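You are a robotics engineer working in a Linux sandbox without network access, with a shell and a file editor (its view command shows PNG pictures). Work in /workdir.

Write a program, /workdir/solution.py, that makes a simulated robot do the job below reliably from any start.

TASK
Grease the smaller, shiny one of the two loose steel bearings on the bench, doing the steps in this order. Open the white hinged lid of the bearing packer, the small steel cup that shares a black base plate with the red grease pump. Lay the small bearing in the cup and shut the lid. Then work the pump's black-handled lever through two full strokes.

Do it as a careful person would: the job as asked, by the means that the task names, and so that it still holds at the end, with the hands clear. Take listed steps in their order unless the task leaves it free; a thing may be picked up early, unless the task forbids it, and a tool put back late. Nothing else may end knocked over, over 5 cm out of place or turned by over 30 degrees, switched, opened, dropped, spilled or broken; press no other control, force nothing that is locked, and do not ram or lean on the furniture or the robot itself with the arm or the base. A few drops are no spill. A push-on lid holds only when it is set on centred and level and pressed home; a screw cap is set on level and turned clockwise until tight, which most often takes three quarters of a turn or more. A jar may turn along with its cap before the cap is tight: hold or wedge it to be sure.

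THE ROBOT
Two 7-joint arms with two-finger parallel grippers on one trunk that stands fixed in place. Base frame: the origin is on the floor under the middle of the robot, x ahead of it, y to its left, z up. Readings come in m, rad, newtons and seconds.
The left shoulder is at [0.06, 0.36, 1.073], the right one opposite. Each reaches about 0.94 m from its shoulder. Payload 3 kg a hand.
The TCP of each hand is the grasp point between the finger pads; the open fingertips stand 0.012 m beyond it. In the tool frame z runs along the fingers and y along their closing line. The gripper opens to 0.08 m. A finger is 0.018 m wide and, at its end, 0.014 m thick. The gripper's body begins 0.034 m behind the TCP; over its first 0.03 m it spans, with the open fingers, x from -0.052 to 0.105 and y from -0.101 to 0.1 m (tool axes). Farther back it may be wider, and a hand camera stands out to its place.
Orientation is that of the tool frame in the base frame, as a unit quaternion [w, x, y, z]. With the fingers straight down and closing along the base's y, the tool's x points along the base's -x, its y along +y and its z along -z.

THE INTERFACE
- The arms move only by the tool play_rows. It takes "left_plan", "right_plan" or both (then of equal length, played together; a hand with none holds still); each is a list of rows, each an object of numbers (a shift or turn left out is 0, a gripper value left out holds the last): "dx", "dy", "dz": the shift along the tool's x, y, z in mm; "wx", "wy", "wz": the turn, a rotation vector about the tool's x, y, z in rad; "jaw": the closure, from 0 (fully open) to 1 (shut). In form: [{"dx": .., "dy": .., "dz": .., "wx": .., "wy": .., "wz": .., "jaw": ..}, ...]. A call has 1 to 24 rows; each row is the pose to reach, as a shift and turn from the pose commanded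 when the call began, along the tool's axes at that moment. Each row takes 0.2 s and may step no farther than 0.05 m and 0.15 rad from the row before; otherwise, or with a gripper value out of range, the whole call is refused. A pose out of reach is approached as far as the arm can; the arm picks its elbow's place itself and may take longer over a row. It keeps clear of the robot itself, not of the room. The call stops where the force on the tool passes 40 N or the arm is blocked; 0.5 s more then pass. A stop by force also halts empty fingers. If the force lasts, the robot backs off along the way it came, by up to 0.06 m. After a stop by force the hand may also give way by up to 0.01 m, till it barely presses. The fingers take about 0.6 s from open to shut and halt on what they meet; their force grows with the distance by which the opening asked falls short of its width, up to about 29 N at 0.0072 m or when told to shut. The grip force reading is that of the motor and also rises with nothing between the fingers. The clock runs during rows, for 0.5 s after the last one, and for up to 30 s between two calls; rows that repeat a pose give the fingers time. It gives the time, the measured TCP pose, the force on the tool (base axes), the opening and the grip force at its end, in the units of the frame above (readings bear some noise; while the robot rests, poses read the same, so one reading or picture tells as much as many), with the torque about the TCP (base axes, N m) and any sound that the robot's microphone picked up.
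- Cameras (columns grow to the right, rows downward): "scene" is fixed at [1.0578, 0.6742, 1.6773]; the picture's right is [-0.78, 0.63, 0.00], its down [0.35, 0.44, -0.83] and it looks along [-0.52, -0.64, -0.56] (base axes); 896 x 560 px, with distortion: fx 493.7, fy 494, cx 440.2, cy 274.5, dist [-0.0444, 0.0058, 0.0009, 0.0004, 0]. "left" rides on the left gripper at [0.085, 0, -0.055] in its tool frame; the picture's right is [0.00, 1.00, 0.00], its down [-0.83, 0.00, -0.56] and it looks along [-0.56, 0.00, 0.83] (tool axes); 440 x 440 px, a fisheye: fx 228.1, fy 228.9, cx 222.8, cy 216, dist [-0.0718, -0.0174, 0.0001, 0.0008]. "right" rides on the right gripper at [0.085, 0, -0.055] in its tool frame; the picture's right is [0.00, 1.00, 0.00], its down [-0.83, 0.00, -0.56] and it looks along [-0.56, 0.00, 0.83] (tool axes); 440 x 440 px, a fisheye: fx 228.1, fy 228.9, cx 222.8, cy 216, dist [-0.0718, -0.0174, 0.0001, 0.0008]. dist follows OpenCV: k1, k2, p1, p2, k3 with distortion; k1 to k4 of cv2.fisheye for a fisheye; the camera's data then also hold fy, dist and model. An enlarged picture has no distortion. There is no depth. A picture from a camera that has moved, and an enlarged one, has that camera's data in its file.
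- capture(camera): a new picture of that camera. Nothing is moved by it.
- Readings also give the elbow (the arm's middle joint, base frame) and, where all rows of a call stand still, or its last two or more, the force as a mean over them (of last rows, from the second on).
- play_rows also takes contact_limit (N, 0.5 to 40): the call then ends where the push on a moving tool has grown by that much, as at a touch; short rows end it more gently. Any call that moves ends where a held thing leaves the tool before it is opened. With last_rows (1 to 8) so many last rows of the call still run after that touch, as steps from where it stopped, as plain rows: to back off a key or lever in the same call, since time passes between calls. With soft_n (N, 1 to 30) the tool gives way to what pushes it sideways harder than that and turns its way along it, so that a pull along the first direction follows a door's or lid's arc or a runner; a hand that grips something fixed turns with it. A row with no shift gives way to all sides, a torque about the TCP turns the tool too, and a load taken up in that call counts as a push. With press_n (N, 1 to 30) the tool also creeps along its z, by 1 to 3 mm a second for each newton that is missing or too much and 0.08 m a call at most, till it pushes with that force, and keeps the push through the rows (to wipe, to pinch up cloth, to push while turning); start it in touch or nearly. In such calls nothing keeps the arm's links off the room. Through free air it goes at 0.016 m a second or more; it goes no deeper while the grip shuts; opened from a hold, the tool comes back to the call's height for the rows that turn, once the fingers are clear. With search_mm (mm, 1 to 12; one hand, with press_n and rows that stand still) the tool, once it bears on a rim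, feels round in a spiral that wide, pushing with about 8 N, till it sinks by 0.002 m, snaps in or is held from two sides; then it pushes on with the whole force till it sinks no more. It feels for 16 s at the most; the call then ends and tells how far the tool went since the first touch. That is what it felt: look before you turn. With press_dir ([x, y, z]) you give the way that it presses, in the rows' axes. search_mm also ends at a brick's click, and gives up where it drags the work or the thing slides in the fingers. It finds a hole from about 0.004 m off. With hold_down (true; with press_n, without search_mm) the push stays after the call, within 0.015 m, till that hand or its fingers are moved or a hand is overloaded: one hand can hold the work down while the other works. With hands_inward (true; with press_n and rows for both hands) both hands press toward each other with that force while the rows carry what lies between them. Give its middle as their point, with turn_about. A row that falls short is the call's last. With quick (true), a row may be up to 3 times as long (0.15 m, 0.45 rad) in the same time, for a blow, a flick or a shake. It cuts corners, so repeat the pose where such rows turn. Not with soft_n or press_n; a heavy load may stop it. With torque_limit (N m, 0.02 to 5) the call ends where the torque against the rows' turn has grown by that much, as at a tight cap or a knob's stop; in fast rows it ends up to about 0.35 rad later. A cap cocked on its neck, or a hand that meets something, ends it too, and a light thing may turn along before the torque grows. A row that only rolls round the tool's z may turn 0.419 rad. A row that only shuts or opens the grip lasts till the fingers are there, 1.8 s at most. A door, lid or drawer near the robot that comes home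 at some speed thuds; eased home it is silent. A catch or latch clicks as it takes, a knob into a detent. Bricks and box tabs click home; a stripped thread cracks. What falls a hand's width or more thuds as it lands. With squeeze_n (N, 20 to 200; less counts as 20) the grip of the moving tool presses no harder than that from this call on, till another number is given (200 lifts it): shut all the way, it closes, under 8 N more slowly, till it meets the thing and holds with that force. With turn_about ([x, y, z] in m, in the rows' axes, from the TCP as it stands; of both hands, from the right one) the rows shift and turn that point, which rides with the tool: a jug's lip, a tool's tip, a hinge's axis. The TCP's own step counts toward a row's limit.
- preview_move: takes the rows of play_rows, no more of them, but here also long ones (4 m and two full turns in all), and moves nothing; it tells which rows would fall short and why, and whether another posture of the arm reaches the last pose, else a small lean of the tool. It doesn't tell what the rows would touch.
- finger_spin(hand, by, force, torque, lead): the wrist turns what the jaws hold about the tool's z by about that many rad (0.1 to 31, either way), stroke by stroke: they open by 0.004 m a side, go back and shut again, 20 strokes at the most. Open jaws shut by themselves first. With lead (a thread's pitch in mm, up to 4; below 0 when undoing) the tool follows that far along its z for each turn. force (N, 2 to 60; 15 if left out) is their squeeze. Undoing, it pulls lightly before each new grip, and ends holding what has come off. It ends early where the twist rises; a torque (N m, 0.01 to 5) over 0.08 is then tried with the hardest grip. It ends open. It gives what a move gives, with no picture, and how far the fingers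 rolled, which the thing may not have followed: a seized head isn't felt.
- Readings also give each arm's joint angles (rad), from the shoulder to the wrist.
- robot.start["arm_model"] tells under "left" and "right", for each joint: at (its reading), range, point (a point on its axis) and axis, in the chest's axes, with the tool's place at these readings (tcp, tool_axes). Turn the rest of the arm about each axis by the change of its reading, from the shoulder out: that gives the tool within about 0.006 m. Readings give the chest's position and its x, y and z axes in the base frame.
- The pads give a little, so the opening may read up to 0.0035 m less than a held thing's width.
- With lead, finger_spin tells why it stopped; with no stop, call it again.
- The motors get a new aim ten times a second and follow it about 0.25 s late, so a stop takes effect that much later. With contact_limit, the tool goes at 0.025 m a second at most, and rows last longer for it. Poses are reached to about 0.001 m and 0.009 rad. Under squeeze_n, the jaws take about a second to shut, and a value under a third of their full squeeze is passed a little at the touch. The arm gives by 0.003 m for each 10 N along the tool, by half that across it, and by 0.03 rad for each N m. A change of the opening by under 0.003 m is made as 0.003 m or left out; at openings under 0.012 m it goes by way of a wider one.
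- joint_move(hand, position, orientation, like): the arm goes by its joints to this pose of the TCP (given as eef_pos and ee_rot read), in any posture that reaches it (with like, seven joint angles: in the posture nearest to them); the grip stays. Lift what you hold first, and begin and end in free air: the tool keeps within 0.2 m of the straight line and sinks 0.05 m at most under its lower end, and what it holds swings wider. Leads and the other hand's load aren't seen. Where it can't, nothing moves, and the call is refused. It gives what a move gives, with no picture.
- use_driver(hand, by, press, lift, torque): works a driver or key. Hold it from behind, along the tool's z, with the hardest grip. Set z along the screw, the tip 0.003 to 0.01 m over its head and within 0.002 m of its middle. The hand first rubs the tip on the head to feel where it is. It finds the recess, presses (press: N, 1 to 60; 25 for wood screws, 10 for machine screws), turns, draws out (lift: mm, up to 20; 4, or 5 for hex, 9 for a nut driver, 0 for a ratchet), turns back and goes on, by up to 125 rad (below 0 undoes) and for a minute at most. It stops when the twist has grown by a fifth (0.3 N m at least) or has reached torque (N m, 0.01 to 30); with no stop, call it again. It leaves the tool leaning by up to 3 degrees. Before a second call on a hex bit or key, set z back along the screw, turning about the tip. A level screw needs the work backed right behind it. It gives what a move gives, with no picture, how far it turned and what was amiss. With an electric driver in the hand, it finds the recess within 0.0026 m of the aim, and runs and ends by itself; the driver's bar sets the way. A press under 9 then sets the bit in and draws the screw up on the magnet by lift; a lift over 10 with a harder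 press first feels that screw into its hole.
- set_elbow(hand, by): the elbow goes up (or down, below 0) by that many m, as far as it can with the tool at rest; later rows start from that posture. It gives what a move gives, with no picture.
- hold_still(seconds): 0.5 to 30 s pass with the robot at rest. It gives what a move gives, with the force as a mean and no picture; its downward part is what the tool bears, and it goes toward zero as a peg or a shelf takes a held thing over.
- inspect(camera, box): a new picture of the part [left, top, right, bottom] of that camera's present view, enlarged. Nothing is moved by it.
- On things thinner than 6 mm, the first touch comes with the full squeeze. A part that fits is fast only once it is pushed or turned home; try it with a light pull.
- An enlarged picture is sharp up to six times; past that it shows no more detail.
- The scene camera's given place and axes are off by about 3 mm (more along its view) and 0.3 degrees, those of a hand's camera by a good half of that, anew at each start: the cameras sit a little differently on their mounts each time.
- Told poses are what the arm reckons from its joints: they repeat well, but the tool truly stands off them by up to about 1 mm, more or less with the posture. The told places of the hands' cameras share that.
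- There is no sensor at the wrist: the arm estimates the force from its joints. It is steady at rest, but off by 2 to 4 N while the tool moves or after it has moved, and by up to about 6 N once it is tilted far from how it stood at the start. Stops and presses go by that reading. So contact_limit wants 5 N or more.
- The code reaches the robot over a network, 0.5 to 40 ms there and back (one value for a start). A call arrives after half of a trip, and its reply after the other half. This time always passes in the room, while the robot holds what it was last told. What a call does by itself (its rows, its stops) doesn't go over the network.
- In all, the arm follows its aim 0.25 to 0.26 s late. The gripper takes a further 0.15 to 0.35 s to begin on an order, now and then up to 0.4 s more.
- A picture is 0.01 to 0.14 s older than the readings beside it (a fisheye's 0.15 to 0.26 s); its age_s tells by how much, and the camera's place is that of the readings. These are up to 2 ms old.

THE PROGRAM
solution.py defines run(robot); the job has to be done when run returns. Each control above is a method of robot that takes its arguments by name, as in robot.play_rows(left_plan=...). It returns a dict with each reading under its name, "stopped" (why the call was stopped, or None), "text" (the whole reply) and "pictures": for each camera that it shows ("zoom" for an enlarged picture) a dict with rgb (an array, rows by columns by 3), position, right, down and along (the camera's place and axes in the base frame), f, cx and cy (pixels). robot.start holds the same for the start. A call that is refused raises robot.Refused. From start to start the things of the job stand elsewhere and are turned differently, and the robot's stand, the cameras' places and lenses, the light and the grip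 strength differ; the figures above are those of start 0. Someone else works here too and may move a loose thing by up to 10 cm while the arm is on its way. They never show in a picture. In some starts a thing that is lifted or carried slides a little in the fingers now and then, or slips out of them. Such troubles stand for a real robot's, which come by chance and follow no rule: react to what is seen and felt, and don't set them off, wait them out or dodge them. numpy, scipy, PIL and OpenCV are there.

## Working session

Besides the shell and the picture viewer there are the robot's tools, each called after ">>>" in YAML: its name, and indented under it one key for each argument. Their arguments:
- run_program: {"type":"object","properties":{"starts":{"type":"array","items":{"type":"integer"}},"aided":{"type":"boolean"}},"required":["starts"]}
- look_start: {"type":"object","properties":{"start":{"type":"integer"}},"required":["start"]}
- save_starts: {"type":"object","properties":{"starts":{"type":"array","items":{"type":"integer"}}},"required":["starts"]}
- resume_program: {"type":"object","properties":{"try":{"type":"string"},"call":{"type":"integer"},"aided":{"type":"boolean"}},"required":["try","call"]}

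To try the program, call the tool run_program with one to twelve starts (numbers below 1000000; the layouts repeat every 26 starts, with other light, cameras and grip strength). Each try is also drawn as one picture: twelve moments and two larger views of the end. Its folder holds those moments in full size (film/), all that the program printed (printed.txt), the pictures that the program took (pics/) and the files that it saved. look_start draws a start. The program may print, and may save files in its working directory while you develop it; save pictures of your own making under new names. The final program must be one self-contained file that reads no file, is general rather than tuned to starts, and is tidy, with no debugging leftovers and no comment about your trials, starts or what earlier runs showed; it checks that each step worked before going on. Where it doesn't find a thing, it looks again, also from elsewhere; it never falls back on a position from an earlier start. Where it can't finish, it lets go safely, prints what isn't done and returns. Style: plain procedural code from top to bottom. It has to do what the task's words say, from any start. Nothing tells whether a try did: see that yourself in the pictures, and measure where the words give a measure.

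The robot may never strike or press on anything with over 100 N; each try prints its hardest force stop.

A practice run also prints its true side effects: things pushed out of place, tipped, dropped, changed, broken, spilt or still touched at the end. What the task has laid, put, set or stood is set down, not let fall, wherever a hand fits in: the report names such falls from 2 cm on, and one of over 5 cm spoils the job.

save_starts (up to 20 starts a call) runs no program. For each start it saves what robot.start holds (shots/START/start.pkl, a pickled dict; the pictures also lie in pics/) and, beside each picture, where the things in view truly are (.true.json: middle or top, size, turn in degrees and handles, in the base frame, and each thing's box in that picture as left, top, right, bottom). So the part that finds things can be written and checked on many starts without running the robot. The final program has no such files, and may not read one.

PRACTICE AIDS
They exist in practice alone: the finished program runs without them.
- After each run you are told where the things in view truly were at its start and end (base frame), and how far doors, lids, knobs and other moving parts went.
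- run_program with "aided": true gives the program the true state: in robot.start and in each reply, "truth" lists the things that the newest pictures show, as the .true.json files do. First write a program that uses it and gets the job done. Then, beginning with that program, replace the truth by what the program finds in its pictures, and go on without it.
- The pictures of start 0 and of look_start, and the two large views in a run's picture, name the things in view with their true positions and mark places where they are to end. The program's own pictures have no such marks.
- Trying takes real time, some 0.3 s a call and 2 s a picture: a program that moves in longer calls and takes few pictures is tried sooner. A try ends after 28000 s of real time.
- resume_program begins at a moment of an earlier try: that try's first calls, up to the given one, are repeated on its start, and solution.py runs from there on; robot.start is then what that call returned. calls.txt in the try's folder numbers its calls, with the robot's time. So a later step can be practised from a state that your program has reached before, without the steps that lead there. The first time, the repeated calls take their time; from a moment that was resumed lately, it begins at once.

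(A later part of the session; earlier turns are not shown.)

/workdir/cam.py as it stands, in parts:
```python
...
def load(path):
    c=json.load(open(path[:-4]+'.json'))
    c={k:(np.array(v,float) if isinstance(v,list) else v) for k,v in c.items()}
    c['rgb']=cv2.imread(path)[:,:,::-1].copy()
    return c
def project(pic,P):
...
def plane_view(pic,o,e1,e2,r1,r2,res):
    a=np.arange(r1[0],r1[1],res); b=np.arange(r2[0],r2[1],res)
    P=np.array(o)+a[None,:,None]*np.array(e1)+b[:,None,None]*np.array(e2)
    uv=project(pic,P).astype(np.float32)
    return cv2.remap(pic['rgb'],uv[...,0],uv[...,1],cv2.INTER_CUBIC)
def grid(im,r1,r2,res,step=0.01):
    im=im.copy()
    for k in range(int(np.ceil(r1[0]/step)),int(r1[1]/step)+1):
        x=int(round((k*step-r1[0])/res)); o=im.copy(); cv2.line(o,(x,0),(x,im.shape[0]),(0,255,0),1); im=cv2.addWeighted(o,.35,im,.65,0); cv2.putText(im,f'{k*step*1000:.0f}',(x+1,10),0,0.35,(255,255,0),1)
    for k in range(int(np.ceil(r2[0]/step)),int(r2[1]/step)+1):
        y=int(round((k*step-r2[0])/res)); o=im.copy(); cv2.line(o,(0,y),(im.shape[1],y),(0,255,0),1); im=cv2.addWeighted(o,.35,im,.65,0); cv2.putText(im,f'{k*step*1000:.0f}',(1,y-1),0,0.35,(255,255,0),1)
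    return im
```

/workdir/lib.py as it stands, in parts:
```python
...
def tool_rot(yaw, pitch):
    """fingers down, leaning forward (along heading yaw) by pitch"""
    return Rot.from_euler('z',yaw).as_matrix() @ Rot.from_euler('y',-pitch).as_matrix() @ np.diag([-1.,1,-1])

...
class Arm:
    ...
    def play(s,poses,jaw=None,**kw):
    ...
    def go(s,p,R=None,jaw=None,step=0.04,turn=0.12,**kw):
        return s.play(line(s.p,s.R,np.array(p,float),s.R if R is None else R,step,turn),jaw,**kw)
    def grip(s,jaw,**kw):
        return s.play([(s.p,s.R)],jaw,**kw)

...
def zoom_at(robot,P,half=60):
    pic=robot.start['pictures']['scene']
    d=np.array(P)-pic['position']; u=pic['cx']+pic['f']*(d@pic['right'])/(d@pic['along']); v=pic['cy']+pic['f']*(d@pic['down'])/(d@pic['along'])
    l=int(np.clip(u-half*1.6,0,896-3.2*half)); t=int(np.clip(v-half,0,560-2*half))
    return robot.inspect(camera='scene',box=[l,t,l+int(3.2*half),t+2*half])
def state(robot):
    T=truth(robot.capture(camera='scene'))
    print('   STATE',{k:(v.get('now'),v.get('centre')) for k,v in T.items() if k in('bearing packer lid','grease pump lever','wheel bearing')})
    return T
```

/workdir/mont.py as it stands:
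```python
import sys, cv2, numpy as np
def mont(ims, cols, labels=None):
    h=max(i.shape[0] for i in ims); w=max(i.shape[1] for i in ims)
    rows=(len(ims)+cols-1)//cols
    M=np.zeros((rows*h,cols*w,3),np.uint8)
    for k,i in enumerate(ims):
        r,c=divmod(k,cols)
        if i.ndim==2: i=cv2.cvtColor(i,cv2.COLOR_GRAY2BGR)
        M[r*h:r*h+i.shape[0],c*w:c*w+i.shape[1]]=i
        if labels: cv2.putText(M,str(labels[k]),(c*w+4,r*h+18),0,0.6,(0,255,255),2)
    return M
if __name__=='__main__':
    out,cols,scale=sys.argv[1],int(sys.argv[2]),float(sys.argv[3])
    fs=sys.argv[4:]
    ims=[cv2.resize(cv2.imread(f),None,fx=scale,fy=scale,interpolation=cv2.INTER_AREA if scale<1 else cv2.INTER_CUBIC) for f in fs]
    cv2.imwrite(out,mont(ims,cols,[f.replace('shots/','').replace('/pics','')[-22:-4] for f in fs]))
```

```bash
cd /workdir; cat runs/007_start0/printed.txt | cut -c1-200 | head -8;  cat runs/007_start0/calls.txt | tr '\n' ';'; sed -i "s/    pic=robot.start\['pictures'\]\['scene'\]/    pic=robot.start['pictures'].get('scene') or robot.capture(camera='scene')['pictures']['scene']/" lib.py; cat > ex5.py <<'E'
def run(robot):
    A=Arm(robot,'right')
    lp=np.array([0.83,-0.01,1.105])
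    def hd(a,r=0.18):
        a=np.radians(27.9-a); return lp+np.array([-r*np.cos(a),0,r*np.sin(a)])
    R=tool_rot(0,np.radians(10))
    A.go(hd(0),R,step=0.02)
    zoom_at(robot,hd(0),70)
    A.grip(1.0,squeeze_n=200)
    for a0,a1 in [(0,5),(5,15),(15,25),(25,29),(29,31),(31,33)]:
        A.play([(hd(a),R) for a in np.linspace(a0,a1,6)[1:]])
        state(robot)
    zoom_at(robot,hd(0),70)
    for a0,a1 in [(29,15),(15,0),(0,-2),(0,15)]:
        A.play([(hd(a),R) for a in np.linspace(a0,a1,6)[1:]])
        state(robot)
    A.grip(0.2); state(robot)
    robot.hold_still(seconds=2); state(robot)
    robot.capture(camera='right')
E
cat lib.py ex5.py > solution.py
```

```text
t=19.4 left p=[0.8704 0.1201 1.0647] err=[0.3 0.1 0.8] er=[0.002 0.001 0.001] F=[-3.0, 2.8, -0.5] T=[0.03, -0.05, -0.14] w=0.052 gf=0.1 stop=None []
t=21.7 left p=[0.8705 0.1202 1.0646] err=[0.4 0.2 0.7] er=[-0.001  0.001  0.002] F=[-1.0, 2.1, -0.8] T=[0.1, 0.07, -0.09] w=0.0298 gf=17.0 stop=None []
t=23.7 left p=[0.8143 0.1202 1.0644] err=[0.4 0.2 0.5] er=[0.    0.005 0.   ] F=[1.1, 1.2, -2.2] T=[-0.08, -0.24, -0.04] w=0.03 gf=17.9 stop=None []
   STATE {'bearing packer lid': (68.6, [0.828, 0.12, 1.015]), 'wheel bearing': (None, [0.836, 0.232, 0.907]), 'grease pump lever': (-0.0, [0.703, -0.01, 1.172])}
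t=25.7 left p=[0.7671 0.1203 1.0304] err=[ 0.9  0.3 -0.8] er=[0.    0.003 0.   ] F=[2.3, 1.8, -2.9] T=[0.05, -0.32, -0.34] w=0.03 gf=17.5 stop=None []
   STATE {'bearing packer lid': (32.3, [0.805, 0.12, 0.998]), 'wheel bearing': (None, [0.836, 0.232, 0.907]), 'grease pump lever': (-0.0, [0.703, -0.01, 1.172])}
t=27.7 left p=[0.7492 0.1202 0.9859] err=[2.4 0.2 0.6] er=[0.    0.007 0.   ] F=[5.3, 0.9, 1.1] T=[0.1, -0.07, 0.06] w=0.03 gf=17.8 stop=None []
   STATE {'bearing packer lid': (2.5, [0.797, 0.12, 0.976]), 'wheel bearing': (None, [0.836, 0.232, 0.907]), 'grease pump lever': (-0.0, [0.703, -0.01, 1.172])}
1 3.8 s joint_move;2 5.0 s play_rows;3 6.3 s play_rows;4 8.9 s play_rows;5 10.8 s play_rows;6 12.8 s play_rows;7 14.7 s play_rows;8 14.7 s capture;9 17.1 s play_rows;10 17.2 s capture;11 17.2 s capture;12 17.3 s inspect;13 18.2 s play_rows;14 18.3 s capture;15 19.4 s play_rows;16 21.7 s play_rows;17 23.7 s play_rows;18 23.7 s capture;19 25.7 s play_rows;20 25.7 s capture;21 27.7 s play_rows;22 27.7 s capture;23 29.6 s play_rows;24 29.7 s capture;25 31.7 s play_rows;26 31.7 s capture;27 33.7 s play_rows;28 33.7 s capture;29 35.3 s play_rows;30 35.3 s capture;31 36.6 s play_rows;32 38.7 s play_rows;33 41.0 s play_rows;34 41.0 s capture;35 42.8 s play_rows;36 42.8 s capture;
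```

>>> resume_program:
  try: "runs/007_start0"
  call: 35
  aided: true

```text
start 0: the program ran to its end; ended at 66 s after 31 calls; force stops 0; side effects: packer lever is still touched; picture: runs/008_start0/film.png
truly, at the start (base frame, m): bearing packer lid middle [0.797, 0.12, 0.974], turned to -0.0 degrees (shut 0.0, open 105.0); wheel bearing middle [0.836, 0.232, 0.907], turned 126.0 degrees; packer cup top [0.8, 0.12, 0.95], turned -90.0 degrees; grease pump lever middle [0.703, -0.01, 1.172], turned to -0.0 degrees (shut 0.0, open 30.0)
truly, at the end (base frame, m): bearing packer lid middle [0.797, 0.12, 0.974], turned to -0.0 degrees (shut 0.0, open 105.0); wheel bearing middle [0.836, 0.232, 0.907], turned 126.0 degrees; packer cup top [0.8, 0.12, 0.95], turned -90.0 degrees; grease pump lever middle [0.696, -0.01, 1.156], turned to 7.1 degrees (shut 0.0, open 30.0); bearing heater switch middle [0.714, 0.46, 0.93], turned to -0.0 degrees (shut 0.0, open 50.0); fuel bottle cap middle [0.74, -0.29, 1.089], turned -90.0 degrees; fuel bottle middle [0.74, -0.29, 0.99], turned -90.0 degrees; spray bottle trigger middle [1.02, -0.133, 1.125], turned to -0.0 degrees (shut 0.0, open 20.0); plug drawer middle [0.779, 0.253, 0.781], slid to 0.0 (shut 0.0, open 0.312); spray bottle middle [1.02, -0.17, 1.035], turned -90.0 degrees; exhaust fan switch middle [0.71, -0.43, 1.06], turned to -0.0 degrees (shut 0.0, open 50.0)
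truly, parts that move: bearing packer lid turns from 0 (shut) to 105 (open) degrees: -0 at the start, -0 to 104.2 on the way, -0 at the end; grease pump lever turns from 0 (shut) to 30 (open) degrees: -0 at the start, -0 to 30 on the way, 7.1 at the end; spray bottle trigger turns from 0 (shut) to 20 (open) degrees: -0 at the start, -0 to -0 on the way, -0 at the end; plug drawer slides from 0 (shut) to 312 (open) mm: 0 at the start, 0 to 0 on the way, 0 at the end; bearing heater switch turns from 0 (shut) to 50 (open) degrees: -0 at the start, -0 to -0 on the way, -0 at the end; tire pump handle slides from 0 (shut) to 150 (open) mm: -0 at the start, -0 to -0 on the way, -0 at the end; exhaust fan switch turns from 0 (shut) to 50 (open) degrees: -0 at the start, -0 to -0 on the way, -0 at the end
aring': (None, [0.836, 0.232, 0.907]), 'grease pump lever': (27.7, [0.687, -0.01, 1.105])}
t=52.9 right p=[ 0.65   -0.0091  1.0982] err=[-0.3  0.9  2.9] er=[0. 0. 0.] F=[2.0, 3.2, 21.9] T=[-0.12, -0.3, -0.01] w=0.0204 gf=29.1 stop=None ['heard: thud']
   STATE {'bearing packer lid': (-0.0, [0.797, 0.12, 0.974]), 'wheel bearing': (None, [0.836, 0.232, 0.907]), 'grease pump lever': (29.4, [0.687, -0.01, 1.101])}
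t=54.5 right p=[ 0.6501 -0.0092  1.0963] err=[-0.6  0.8  7.3] er=[-0.002  0.     0.   ] F=[1.0, 1.6, 29.3] T=[-0.11, -0.15, -0.01] w=0.0204 gf=28.6 stop=None []
   STATE {'bearing packer lid': (-0.0, [0.797, 0.12, 0.974]), 'wheel bearing': (None, [0.836, 0.232, 0.907]), 'grease pump lever': (30.0, [0.687, -0.01, 1.099])}
t=56.2 right p=[ 0.6539 -0.009   1.1412] err=[-0.6  1.  -4. ] er=[0.    0.016 0.   ] F=[0.0, 2.9, 11.0] T=[-0.09, 0.06, -0.05] w=0.0204 gf=29.3 stop=None []
   STATE {'bearing packer lid': (-0.0, [0.797, 0.12, 0.974]), 'wheel bearing': (None, [0.836, 0.232, 0.907]), 'grease pump lever': (15.3, [0.69, -0.01, 1.136])}
t=57.8 right p=[ 0.6694 -0.009   1.1833] err=[-1.5  1.  -5.9] er=[ 0.002  0.018 -0.002] F=[-6.4, -0.2, 8.5] T=[0.14, 0.1, -0.01] w=0.0204 gf=28.6 stop=None []
   STATE {'bearing packer lid': (-0.0, [0.797, 0.12, 0.974]), 'wheel bearing': (None, [0.836, 0.232, 0.907]), 'grease pump lever': (0.5, [0.703, -0.01, 1.171])}
t=59.4 right p=[ 0.6702 -0.0089  1.1845] err=[ -3.8   1.1 -10.2] er=[ 0.004  0.02  -0.002] F=[-15.2, -3.6, 1.6] T=[0.35, -0.16, -0.07] w=0.0204 gf=29.6 stop=None []
   STATE {'bearing packer lid': (-0.0, [0.797, 0.12, 0.974]), 'wheel bearing': (None, [0.836, 0.232, 0.907]), 'grease pump lever': (-0.0, [0.703, -0.01, 1.172])}
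t=61.0 right p=[ 0.6577 -0.009   1.1527] err=[3.2 1.  7.5] er=[-0.004 -0.018  0.   ] F=[-1.6, 4.5, 13.7] T=[-0.33, -0.31, 0.08] w=0.0204 gf=28.8 stop=None []
   STATE {'bearing packer lid': (-0.0, [0.797, 0.12, 0.974]), 'wheel bearing': (None, [0.836, 0.232, 0.907]), 'grease pump lever': (10.9, [0.693, -0.01, 1.147])}
t=63.5 right p=[ 0.659  -0.0091  1.1574] err=[ 4.5  0.9 12.2] er=[-0.006 -0.014  0.001] F=[2.5, 1.1, 7.7] T=[-0.08, 0.11, 0.0] w=0.0642 gf=0.0 stop=None []
   STATE {'bearing packer lid': (-0.0, [0.797, 0.12, 0.974]), 'wheel bearing': (None, [0.836, 0.232, 0.907]), 'grease pump lever': (7.1, [0.696, -0.01, 1.156])}
   STATE {'bearing packer lid': (-0.0, [0.797, 0.12, 0.974]), 'wheel bearing': (None, [0.836, 0.232, 0.907]), 'grease pump lever': (7.1, [0.696, -0.01, 1.156])}
```

```bash
cd /workdir; cat runs/008_start0/printed.txt | cut -c1-200 | head -12;  python3 mont.py view/a.png 2 1 $(ls runs/008_start0/pics/*zoom.png | tail -2)  $(ls runs/008_start0/pics/*right.png | tail -1) $(ls runs/007_start0/pics/*right.png | tail -2 | head -1)
```

```text
t=43.5 right p=[ 0.6708 -0.0096  1.1896] err=[-0.1  0.4  0.4] er=[ 0.004 -0.006 -0.   ] F=[0.7, -0.3, 0.0] T=[-0.1, 0.06, 0.11] w=0.064 gf=0.1 stop=None []
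t=45.0 right p=[ 0.6713 -0.0091  1.1893] err=[0.4 0.9 0.1] er=[ 0.002 -0.008 -0.   ] F=[2.6, 1.9, -1.2] T=[-0.08, -0.1, 0.08] w=0.0204 gf=29.4 stop=None []
t=46.5 right p=[ 0.6669 -0.0092  1.1802] err=[2.7 0.8 5.2] er=[-0.002 -0.022  0.   ] F=[7.5, 2.0, 8.5] T=[0.06, -0.31, 0.09] w=0.0204 gf=29.4 stop=None []
   STATE {'bearing packer lid': (-0.0, [0.797, 0.12, 0.974]), 'wheel bearing': (None, [0.836, 0.232, 0.907]), 'grease pump lever': (3.3, [0.7, -0.01, 1.164])}
t=48.1 right p=[ 0.6571 -0.0092  1.1538] err=[2.6 0.8 8.6] er=[-0.002 -0.024  0.   ] F=[6.7, 1.9, 13.3] T=[-0.02, -0.23, 0.12] w=0.0204 gf=29.5 stop=None []
   STATE {'bearing packer lid': (-0.0, [0.797, 0.12, 0.974]), 'wheel bearing': (None, [0.836, 0.232, 0.907]), 'grease pump lever': (12.1, [0.692, -0.01, 1.144])}
t=49.7 right p=[ 0.6515 -0.009   1.1259] err=[ 1.3  1.  11.8] er=[-0.002 -0.024  0.   ] F=[-0.1, 1.3, 18.5] T=[-0.07, -0.31, 0.06] w=0.0204 gf=29.0 stop=None []
   STATE {'bearing packer lid': (-0.0, [0.797, 0.12, 0.974]), 'wheel bearing': (None, [0.836, 0.232, 0.907]), 'grease pump lever': (21.0, [0.688, -0.01, 1.122])}
t=51.3 right p=[ 0.6497 -0.009   1.104 ] err=[-0.3  1.   2.5] er=[0. 0. 0.] F=[0.8, 2.4, 22.6] T=[-0.14, -0.31, -0.01] w=0.0204 gf=29.0 stop=None []
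   STATE {'bearing packer lid': (-0.0, [0.797, 0.12, 0.974]), 'wheel bearing': (None, [0.836, 0.232, 0.907]), 'grease pump lever': (27.7, [0.687, -0.01, 1.105])}
t=52.9 right p=[ 0.65   -0.0091  1.0982] err=[-0.3  0.9  2.9] er=[0. 0. 0.] F=[2.0, 3.2, 21.9] T=[-0.12, -0.3, -0.01] w=0.0204 gf=29.1 stop=None ['heard: thud']
   STATE {'bearing packer lid': (-0.0, [0.797, 0.12, 0.974]), 'wheel bearing': (None, [0.836, 0.232, 0.907]), 'grease pump lever': (29.4, [0.687, -0.01, 1.101])}
```

View /workdir/view/a.png

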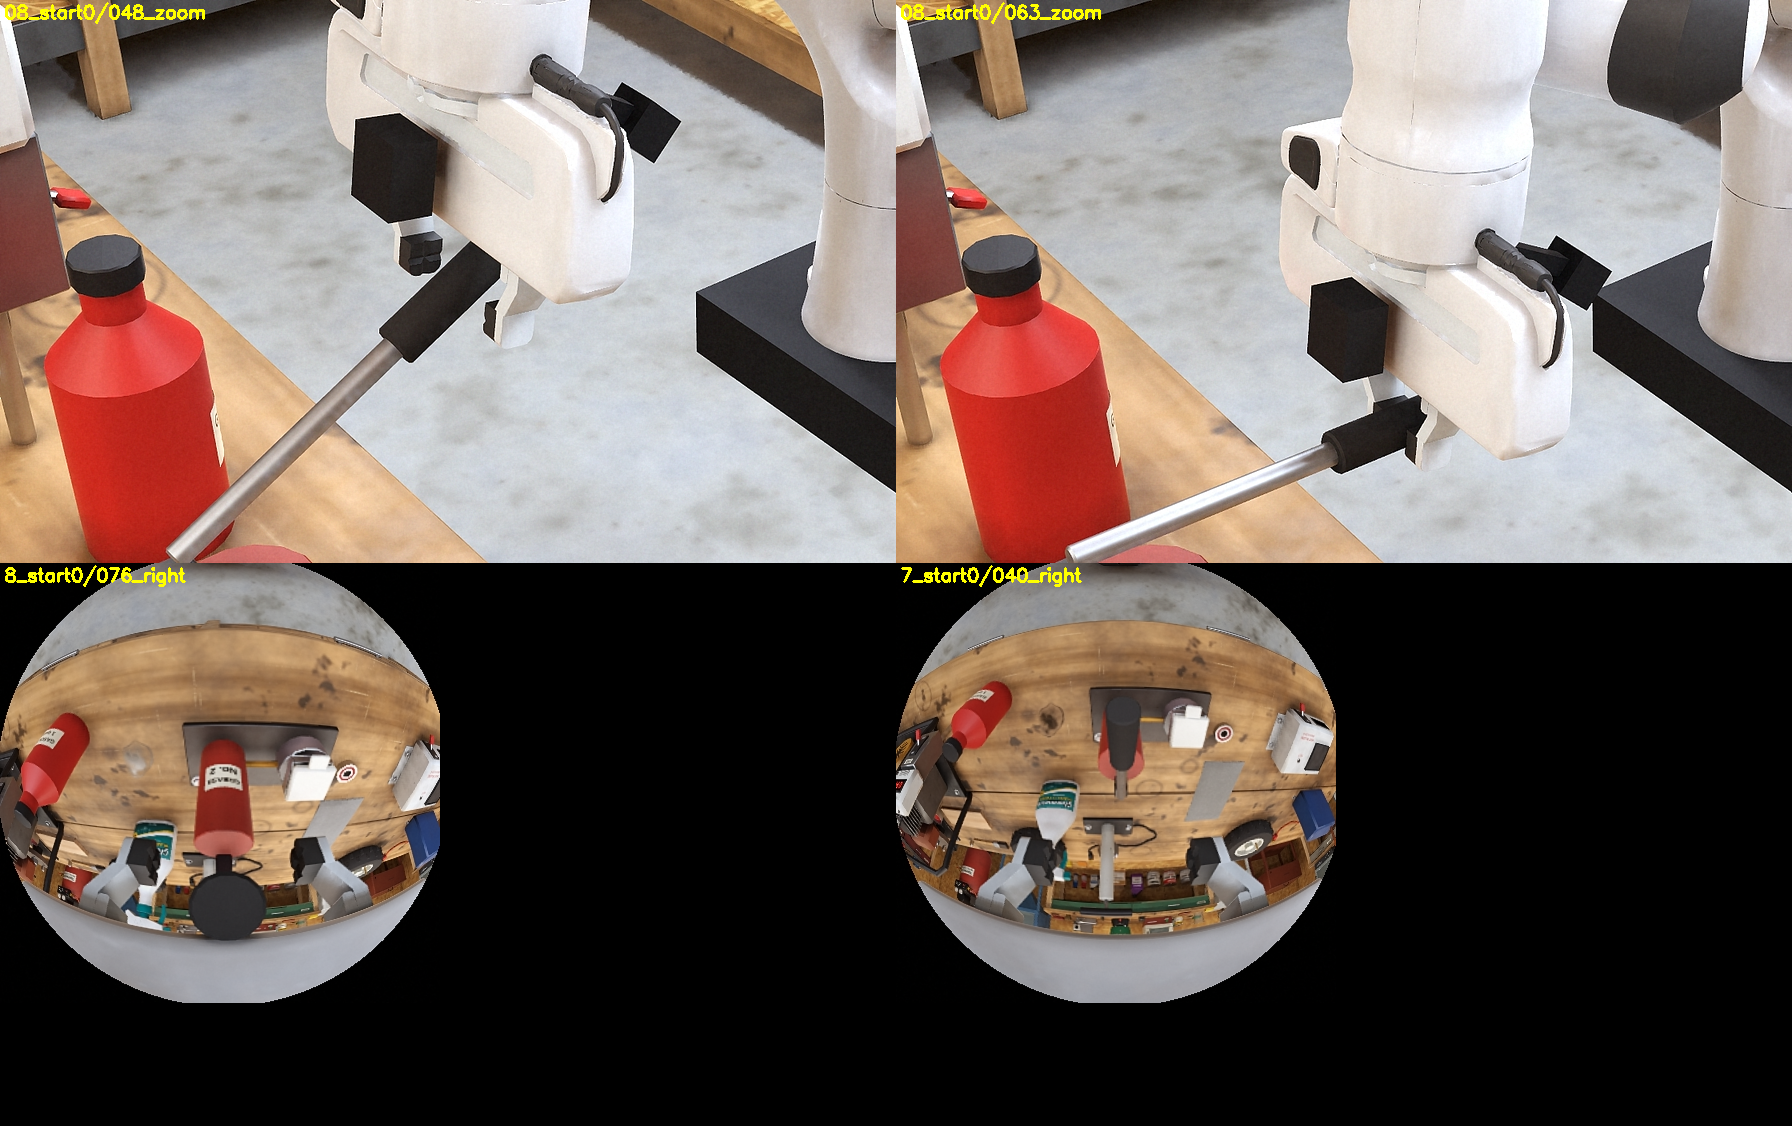

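```bash
cd /workdir; ls runs/006_start0/pics runs/007_start0/pics runs/008_start0/pics | tr '\n' ' '; cat > m2.py <<'E'
from cam import *; from mont import mont
res=0.0004
r1=(-0.22,0.12); r2=(-0.11,0.11)
ims=[]
for f in ['runs/005_start0/pics/004_left.png','runs/006_start0/pics/016_left.png','runs/004_start0/pics/004_left.png','runs/007_start0/pics/040_right.png']:
    ims.append(grid(plane_view(load(f),[0.8,0.12,0.912],[0,1,0],[1,0,0],r1,r2,res),r1,r2,res,0.02))
r1=(-0.2,0.08); r2=(-0.35,-0.13)
ims.append(grid(plane_view(load('runs/008_start0/pics/048_zoom.png'),[0.8,-0.01,0.9],[1,0,0],[0,0,-1],r1,r2,res),r1,r2,res,0.02))
r1=(-0.2,0.08); r2=(-0.33,0.0)
ims.append(grid(plane_view(load('runs/004_start0/pics/011_left.png'),[0.8,-0.01,0.9],[1,0,0],[0,0,-1],r1,r2,res*1.5),r1,r2,res*1.5,0.02))
cv2.imwrite('view/a.png',mont(ims,2)[:,:,::-1])
E
python3 m2.py
```

```text
runs/006_start0/pics: 000_left.json 000_left.png 000_right.json 000_right.png 000_scene.json 000_scene.png 010_scene.json 010_scene.png 012_scene.json 012_scene.png 013_left.json 013_left.png 014_zoom.json 014_zoom.png 016_left.json 016_left.png 018_left.json 018_left.png 020_left.json 020_left.png 023_left.json 023_left.png 024_zoom.json 024_zoom.png 026_left.json 026_left.png 028_left.json 028_left.png 029_zoom.json 029_zoom.png 030_scene.json 030_scene.png 032_left.json 032_left.png 033_zoom.json 033_zoom.png 035_left.json 035_left.png 036_zoom.json 036_zoom.png 037_scene.json 037_scene.png 040_scene.json 040_scene.png 042_left.json 042_left.png  runs/007_start0/pics: 018_left.json 018_left.png 023_scene.json 023_scene.png 025_scene.json 025_scene.png 027_scene.json 027_scene.png 029_scene.json 029_scene.png 031_scene.json 031_scene.png 033_scene.json 033_scene.png 035_scene.json 035_scene.png 040_right.json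 040_right.png 042_right.json 042_right.png  runs/008_start0/pics: 047_scene.json 047_scene.png 048_zoom.json 048_zoom.png 051_scene.json 051_scene.png 053_scene.json 053_scene.png 055_scene.json 055_scene.png 057_scene.json 057_scene.png 059_scene.json 059_scene.png 061_scene.json 061_scene.png 062_scene.json 062_scene.png 063_zoom.json 063_zoom.png 065_scene.json 065_scene.png 067_scene.json 067_scene.png 069_scene.json 069_scene.png 071_scene.json 071_scene.png 073_scene.json 073_scene.png 075_scene.json 075_scene.png 076_right.json 076_right.png 
```

View /workdir/view/a.png

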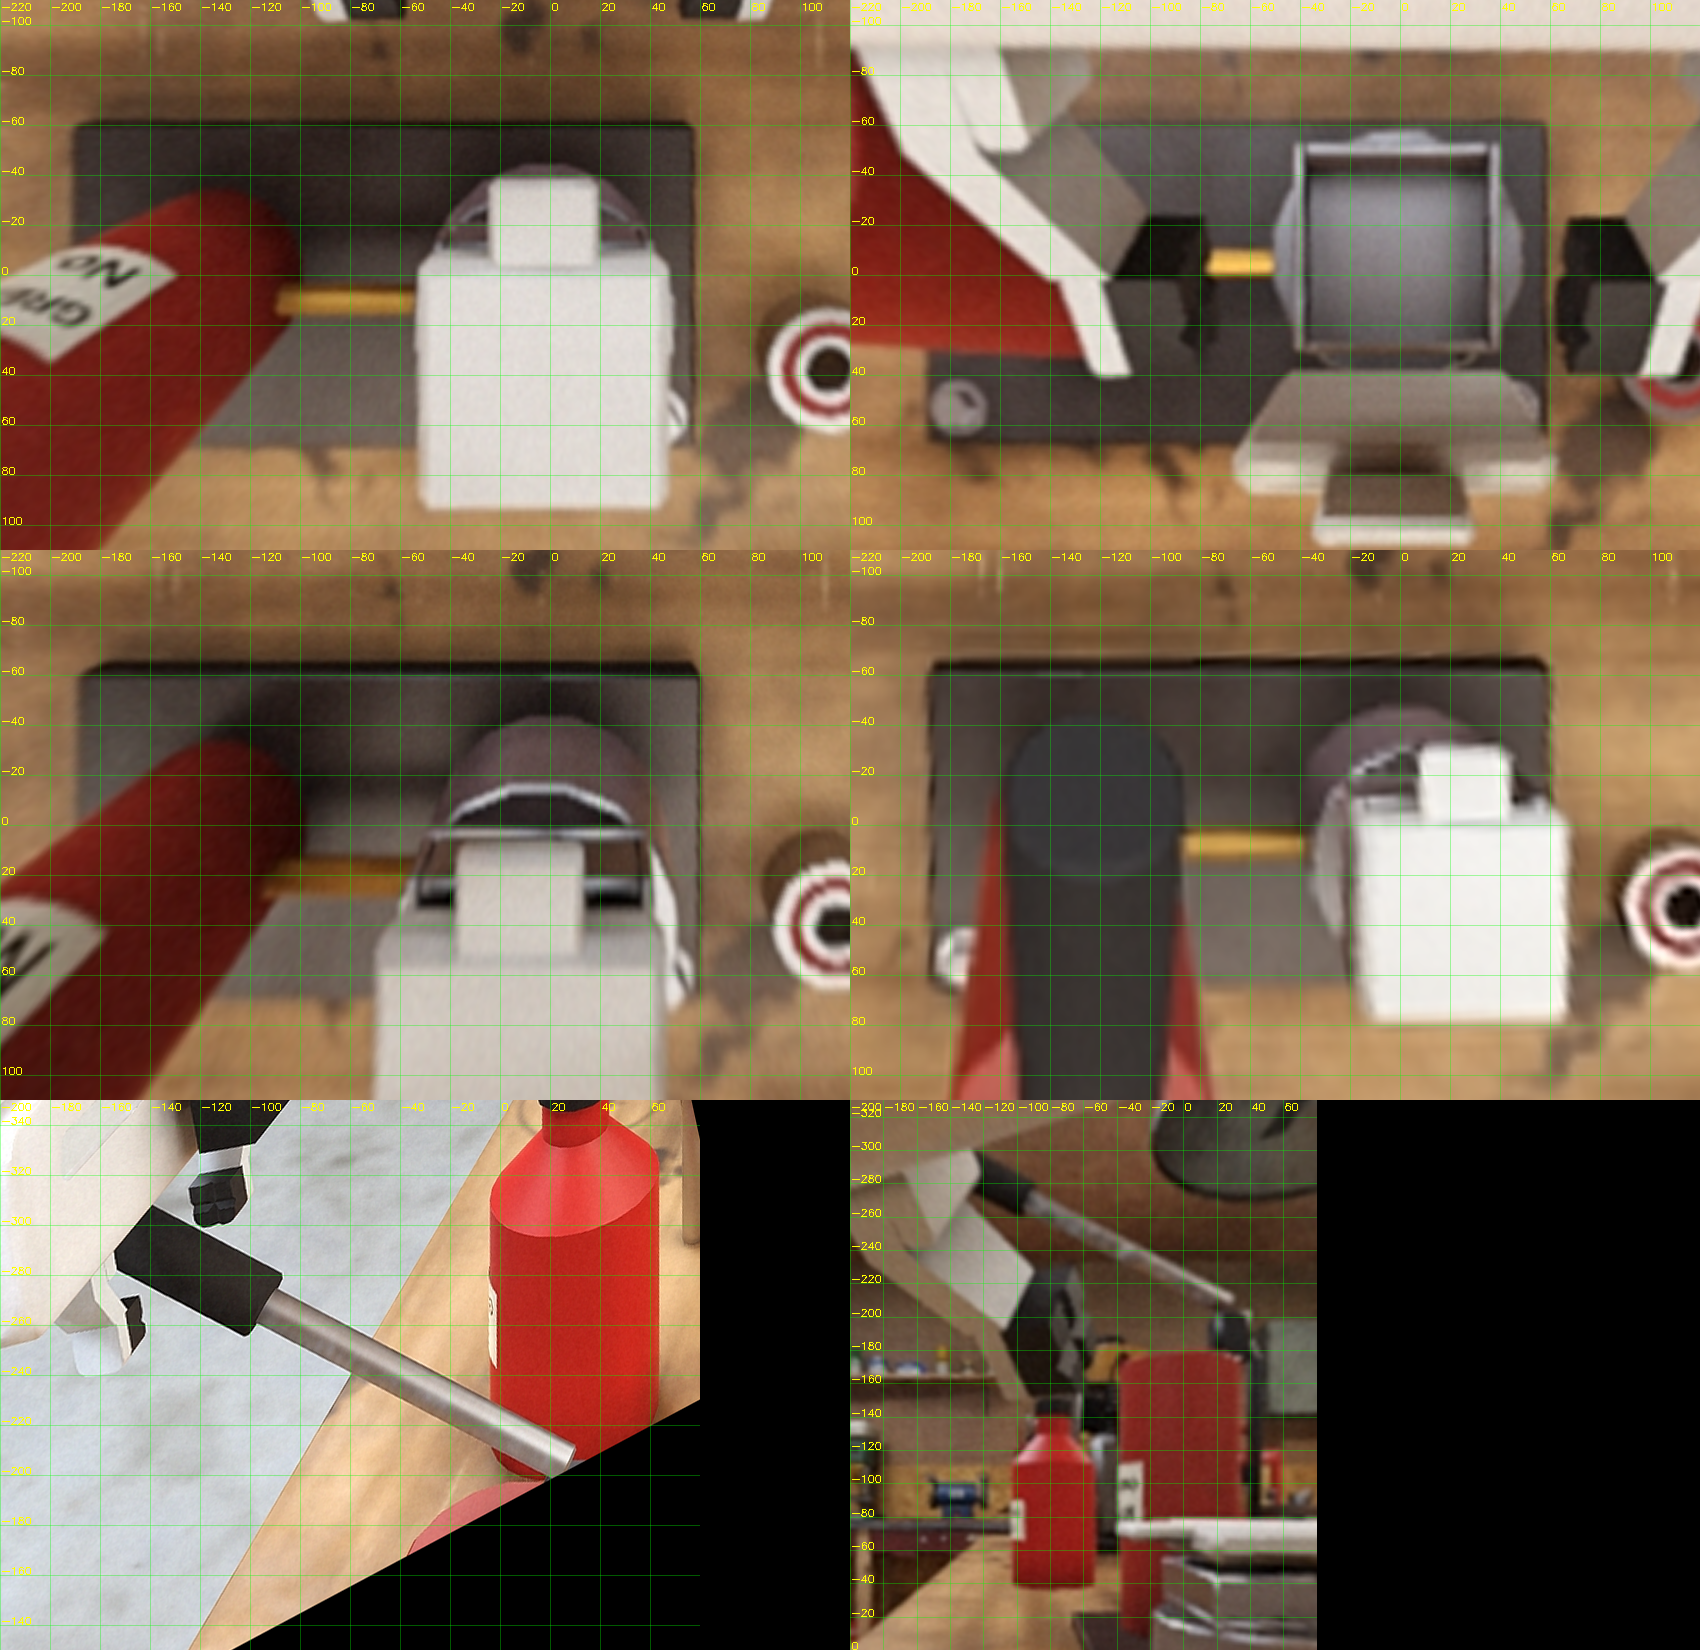

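```bash
cd /workdir; cat > kin.py <<'E'
import numpy as np, pickle, json
from scipy.spatial.transform import Rotation as Rot
def turn(axis, angle):
    return Rot.from_rotvec(np.multiply.outer(angle, axis).reshape(-1,3)).as_matrix().reshape(np.shape(angle)+(3,3))
def tool(yaw, lean):
    return turn([0,0,1.],yaw)@turn([0,-1.,0],lean)@np.diag([1.,-1,-1])
def read_arm(start,hand):
    m=start['arm_model'][hand]; C=np.array(start['chest axes']); o=np.array(start['chest position'])
    return dict(at=np.array(m['at']),lim=np.array(m['range']),point=np.array(m['point'])@C+o,axis=np.array(m['axis'])@C,tcp=np.array(m['tcp'])@C+o,axes=(np.array(m['tool_axes'])@C).T)
def fk(arm,q):
    n=len(q); R=np.tile(np.eye(3),(n,1,1)); t=np.zeros((n,3)); P=[];A=[]
    for j in range(7):
        p=R@arm['point'][j]+t; P.append(p); A.append(R@arm['axis'][j])
        R=R@turn(arm['axis'][j]/np.linalg.norm(arm['axis'][j]),q[:,j]-arm['at'][j]); t=p-R@arm['point'][j]
    return R@arm['tcp']+t,R@arm['axes'],np.stack(P,1),np.stack(A,1)
def ik(arm,q,p,R,steps=40,pull=0.1):
    q=np.array(np.broadcast_to(q,(len(p),7))); lo,hi=arm['lim'].T
    for k in range(steps+1):
        tp,tR,P,A=fk(arm,q)
        e=np.concatenate([p-tp,0.3*Rot.from_matrix(R@tR.transpose(0,2,1)).as_rotvec()],1)
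        if k==steps: break
        J=np.concatenate([np.cross(A,tp[:,None]-P),0.3*A],2).transpose(0,2,1)
        push=(np.exp((lo-q)/0.2)-np.exp((q-hi)/0.2))*pull*(k<steps-5)
        H=J@J.transpose(0,2,1)+2e-4*np.eye(6)
        dq=push+(J.transpose(0,2,1)@np.linalg.solve(H,(e-(J@push[...,None])[...,0])[...,None]))[...,0]
        dq*=np.minimum(1,0.3/(np.abs(dq).max(1,keepdims=True)+1e-9))
        q=np.clip(q+dq,lo+0.05,hi-0.05)
    return q,np.linalg.norm(e,axis=1)
def layout(i):
    T={}
    for c in ['scene','left','right']:
        for t in json.load(open(f'shots/{i}/pics/000_{c}.true.json'))['things']: T.setdefault(t['name'],t)
    return pickle.load(open(f'shots/{i}/start.pkl','rb')),T
if __name__=='__main__':
    np.set_printoptions(precision=3,suppress=True,linewidth=200)
    s,T=layout(0); a=read_arm(s,'left')
    p,R,P,A=fk(a,np.array([[0.054,0.7,0.3,1.37,-1.033,0.4,-2.107],[0.18,0.038,0.059,2.135,-1.033,0.215,-1.967],[0.201,0.354,0.209,1.396,-0.073,1.4,0.412]])); print(p,R[0],P[2])
    for i,h in [(12,'left'),(10,'left'),(0,'left'),(1,'left'),(23,'right')]:
        s,T=layout(i); a=read_arm(s,h); hd=np.radians(T['packer cup']['yaw']+90); piv=np.array(T['bearing packer lid']['pivot'])
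        print(i,h)
        for lean in [20,30,40,50,60,70]:
            q=a['at'].copy(); q[6]-=np.pi; out=[]
            for ang in [0,50,90,98,104]:
                b=np.radians(ang); r=0.095
                p=piv+turn([0,0,1.],hd)@np.array([-r*np.cos(b)+0.005*np.sin(b),0,r*np.sin(b)+0.005*np.cos(b)])
                q,e=ik(a,q,p[None],tool(hd,np.radians(lean))[None]); out.append(e[0]*1000)
                if ang==0: q0=q[0].copy()
            print('  lean',lean,np.array(out).round(1),q0,q[0])
E
python3 kin.py
```

```text
[[0.866 0.12  1.062]
 [0.685 0.171 1.129]
 [0.681 0.121 1.15 ]] [[ 0.652 -0.     0.758]
 [-0.    -1.     0.   ]
 [ 0.758 -0.    -0.652]] [[0.06  0.36  1.073]
 [0.06  0.36  1.073]
 [0.167 0.338 1.369]
 [0.238 0.306 1.341]
 [0.6   0.156 1.357]
 [0.6   0.156 1.357]
 [0.681 0.121 1.25 ]]
12 left
  lean 20 [ 0.   0.  50.9 61.  68.3] [ 0.42   0.791  0.053  1.223 -0.256  0.827 -2.546] [ 0.462  0.985 -0.147  0.736 -0.003  1.026 -2.744]
  lean 30 [ 0.   0.  21.7 32.3 39.9] [ 0.424  0.728  0.037  1.391 -0.446  0.588 -2.377] [ 0.478  1.124 -0.223  0.527  0.001  0.992 -2.714]
  lean 40 [ 0.   0.   0.  11.7 19.7] [ 0.44   0.702 -0.009  1.483 -0.74   0.405 -2.099] [ 0.515  1.116 -0.293  0.614 -0.037  0.783 -2.654]
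  lean 50 [0.  0.  0.  0.  0.6] [ 0.471  0.701 -0.075  1.5   -1.165  0.305 -1.682] [ 0.399  1.223  0.042  0.456 -0.543  0.698 -2.465]
  lean 60 [0. 0. 0. 0. 0.] [ 0.432  0.703 -0.012  1.481 -1.694  0.361 -1.211] [ 0.303  1.09   0.193  0.744 -1.081  0.485 -2.068]
  lean 70 [0. 0. 0. 0. 0.] [ 0.312  0.705  0.186  1.516 -2.116  0.554 -0.91 ] [ 0.254  1.085  0.271  0.779 -1.57   0.435 -1.681]
10 left
  lean 20 [ 0.   0.  30.5 40.9 48.4] [ 0.395  0.706 -0.003  1.372 -0.191  0.748 -2.628] [ 0.378  1.149 -0.125  0.413  0.005  1.213 -2.799]
  lean 30 [ 0.   0.   3.5 15.8 23.6] [ 0.401  0.655 -0.017  1.522 -0.38   0.505 -2.461] [ 0.396  1.209 -0.192  0.356  0.003  1.078 -2.77 ]
  lean 40 [0. 0. 0. 0. 0.] [ 0.417  0.638 -0.067  1.603 -0.699  0.312 -2.158] [ 0.331  1.148  0.084  0.52  -0.397  0.837 -2.632]
  lean 50 [0. 0. 0. 0. 0.] [ 0.461  0.647 -0.158  1.596 -1.196  0.205 -1.661] [ 0.263  0.982  0.145  0.887 -0.731  0.524 -2.35 ]
  lean 60 [0. 0. 0. 0. 0.] [ 0.372  0.647 -0.028  1.557 -1.824  0.302 -1.111] [ 0.222  0.962  0.168  0.959 -1.142  0.38  -1.989]
  lean 70 [0. 0. 0. 0. 0.] [ 0.203  0.649  0.231  1.606 -2.238  0.533 -0.832] [ 0.165  0.975  0.261  0.951 -1.685  0.368 -1.553]
0 left
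  lean 20 [0. 0. 0. 0. 0.] [ 0.182  0.505  0.189  1.717 -0.352  0.622 -2.553] [ 0.219  0.94   0.202  0.76  -0.297  1.128 -2.746]
  lean 30 [0. 0. 0. 0. 0.] [ 0.202  0.473  0.142  1.823 -0.583  0.404 -2.342] [ 0.165  0.779  0.23   1.113 -0.432  0.792 -2.621]
  lean 40 [0. 0. 0. 0. 0.] [ 0.26   0.468  0.037  1.86  -0.982  0.241 -1.957] [ 0.13   0.717  0.237  1.286 -0.644  0.546 -2.432]
  lean 50 [0. 0. 0. 0. 0.] [ 0.258  0.478  0.023  1.815 -1.599  0.22  -1.368] [ 0.11   0.699  0.219  1.362 -0.98   0.368 -2.123]
  lean 60 [0. 0. 0. 0. 0.] [ 0.057  0.488  0.294  1.825 -2.109  0.403 -0.955] [ 0.031  0.717  0.307  1.352 -1.527  0.329 -1.662]
  lean 70 [0. 0. 0. 0. 0.] [-0.213  0.548  0.637  1.902 -2.416  0.672 -0.805] [-0.122  0.761  0.549  1.364 -2.088  0.451 -1.276]
1 left
  lean 20 [0. 0. 0. 0. 0.] [ 0.488  0.488  0.025  1.727 -0.303  0.641 -2.415] [ 0.422  0.852  0.052  0.9   -0.214  1.082 -2.62 ]
  lean 30 [0. 0. 0. 0. 0.] [ 0.488  0.459  0.012  1.823 -0.585  0.458 -2.167] [ 0.388  0.727  0.096  1.178 -0.398  0.795 -2.48 ]
  lean 40 [0. 0. 0. 0. 0.] [ 0.488  0.452 -0.012  1.857 -1.009  0.352 -1.781] [ 0.346  0.672  0.133  1.33  -0.668  0.586 -2.259]
  lean 50 [0. 0. 0. 0. 0.] [ 0.428  0.455  0.057  1.846 -1.517  0.379 -1.326] [ 0.3    0.655  0.168  1.398 -1.049  0.46  -1.933]
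  lean 60 [0. 0. 0. 0. 0.] [ 0.295  0.462  0.244  1.863 -1.926  0.535 -0.99 ] [ 0.225  0.661  0.26   1.412 -1.527  0.453 -1.541]
  lean 70 [0. 0. 0. 0. 0.] [ 0.158  0.489  0.438  1.914 -2.204  0.751 -0.798] [ 0.144  0.675  0.391  1.435 -1.964  0.55  -1.207]
23 right
  lean 20 [0. 0. 0. 0. 0.] [-0.149  0.168 -0.033  2.201 -0.394  0.515 -2.219] [-0.239  0.342 -0.031  1.722 -0.227  0.784 -2.486]
  lean 30 [0. 0. 0. 0. 0.] [-0.252  0.156  0.052  2.249 -0.805  0.404 -1.861] [-0.345  0.3    0.082  1.839 -0.5    0.595 -2.269]
  lean 40 [0. 0. 0. 0. 0.] [-0.443  0.16   0.243  2.249 -1.295  0.409 -1.426] [-0.522  0.29   0.256  1.899 -0.909  0.486 -1.934]
  lean 50 [0. 0. 0. 0. 0.] [-0.73   0.183  0.573  2.254 -1.697  0.536 -1.073] [-0.787  0.319  0.546  1.914 -1.403  0.51  -1.542]
  lean 60 [0. 0. 0. 0. 0.] [-1.264  0.378  1.196  2.307 -2.024  0.876 -0.918] [-1.23   0.512  1.107  1.952 -1.904  0.776 -1.285]
  lean 70 [0. 0. 0. 0. 0.] [-1.886 -1.255  1.695  2.468 -0.246 -0.368 -1.562] [-2.237 -1.011  1.714  2.114 -0.351 -0.278 -1.764]
```

```bash
cd /workdir; cat > m3.py <<'E'
from cam import *; from kin import *; from mont import mont
def hand_balls(w):
    B=[(0,s*(w/2+y),z,r) for s in(-1,1) for y,z,r in((0.007,0.003,0.010),(0.011,-0.012,0.011),(0.016,-0.026,0.012))]
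    B+=[(x,y,-0.046,0.012) for x in(-0.012,0.012) for y in np.linspace(-0.09,0.09,11)]
    B+=[(0,y,-0.074,0.03) for y in np.linspace(-0.076,0.076,7)]
    B+=[(-0.038,y,z,0.016) for y in(-0.009,0.009) for z in(-0.048,-0.07)]
    B+=[(0.094,0,-0.068,0.022),(0.062,0,-0.09,0.014)]
    B+=[(0,0,-0.135,0.055),(-0.045,-0.045,-0.135,0.03),(-0.045,0.045,-0.135,0.03),(0,0,-0.19,0.055),(0,0,-0.235,0.055)]
    return np.array(B)
def draw(pic,C,r,s=1):
    im=cv2.resize(pic['rgb'],None,fx=s,fy=s,interpolation=cv2.INTER_CUBIC)
    uv=project(pic,C); d=(C-pic['position'])@pic['along']
    for (u,v),rr,dd in zip(uv,r,d): cv2.circle(im,(int(u*s),int(v*s)),int(s*pic['f']*rr/dd),(0,255,0),1,cv2.LINE_AA)
    return im
def balls(arm,q,w):
    p,R,P,A=fk(arm,np.array([q])); B=hand_balls(w); P=P[0];A=A[0]
    C=list(p[0]+B[:,:3]@R[0].T); r=list(B[:,3])
    for t in (0,0.25,0.5,0.75,1): C.append(P[4]+(P[3]-P[4])*t); r.append(0.065)
    for s in(-1,1): C.append(P[4]+s*0.07*A[5]); r.append(0.055)
    return np.array(C),np.array(r)
s,T=layout(0); a=read_arm(s,'left'); ims=[]
q=[0.054,0.7,0.3,1.37,-1.033,0.4,-2.107]
ims.append(draw(load('runs/006_start0/pics/014_zoom.png'),*balls(a,q,0.052)))
ims.append(draw(load('runs/006_start0/pics/012_scene.png'),*balls(a,q,0.052),2)[100:800,500:1500])
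B=hand_balls(0.064); R=tool(np.pi,-np.radians(10)); p=np.array([0.6708,-0.0096,1.1896])
ims.append(draw(load('runs/008_start0/pics/048_zoom.png'),p+B[:,:3]@R.T,B[:,3]))
B=hand_balls(0.0); R=tool(np.radians(-10),np.radians(30)); p=np.array([0.8006,0.1193,0.9678])
ims.append(draw(load('runs/006_start0/pics/036_zoom.png'),p+B[:,:3]@R.T,B[:,3]))
cv2.imwrite('view/a.png',mont(ims,2)[:,:,::-1])
E
python3 m3.py;  python3 mont.py view/b.png 2 1 runs/008_start0/pics/062_scene.png runs/006_start0/pics/012_scene.png runs/006_start0/pics/037_scene.png runs/004_start0/film/11_11s.png
```

```text
(no output)
```

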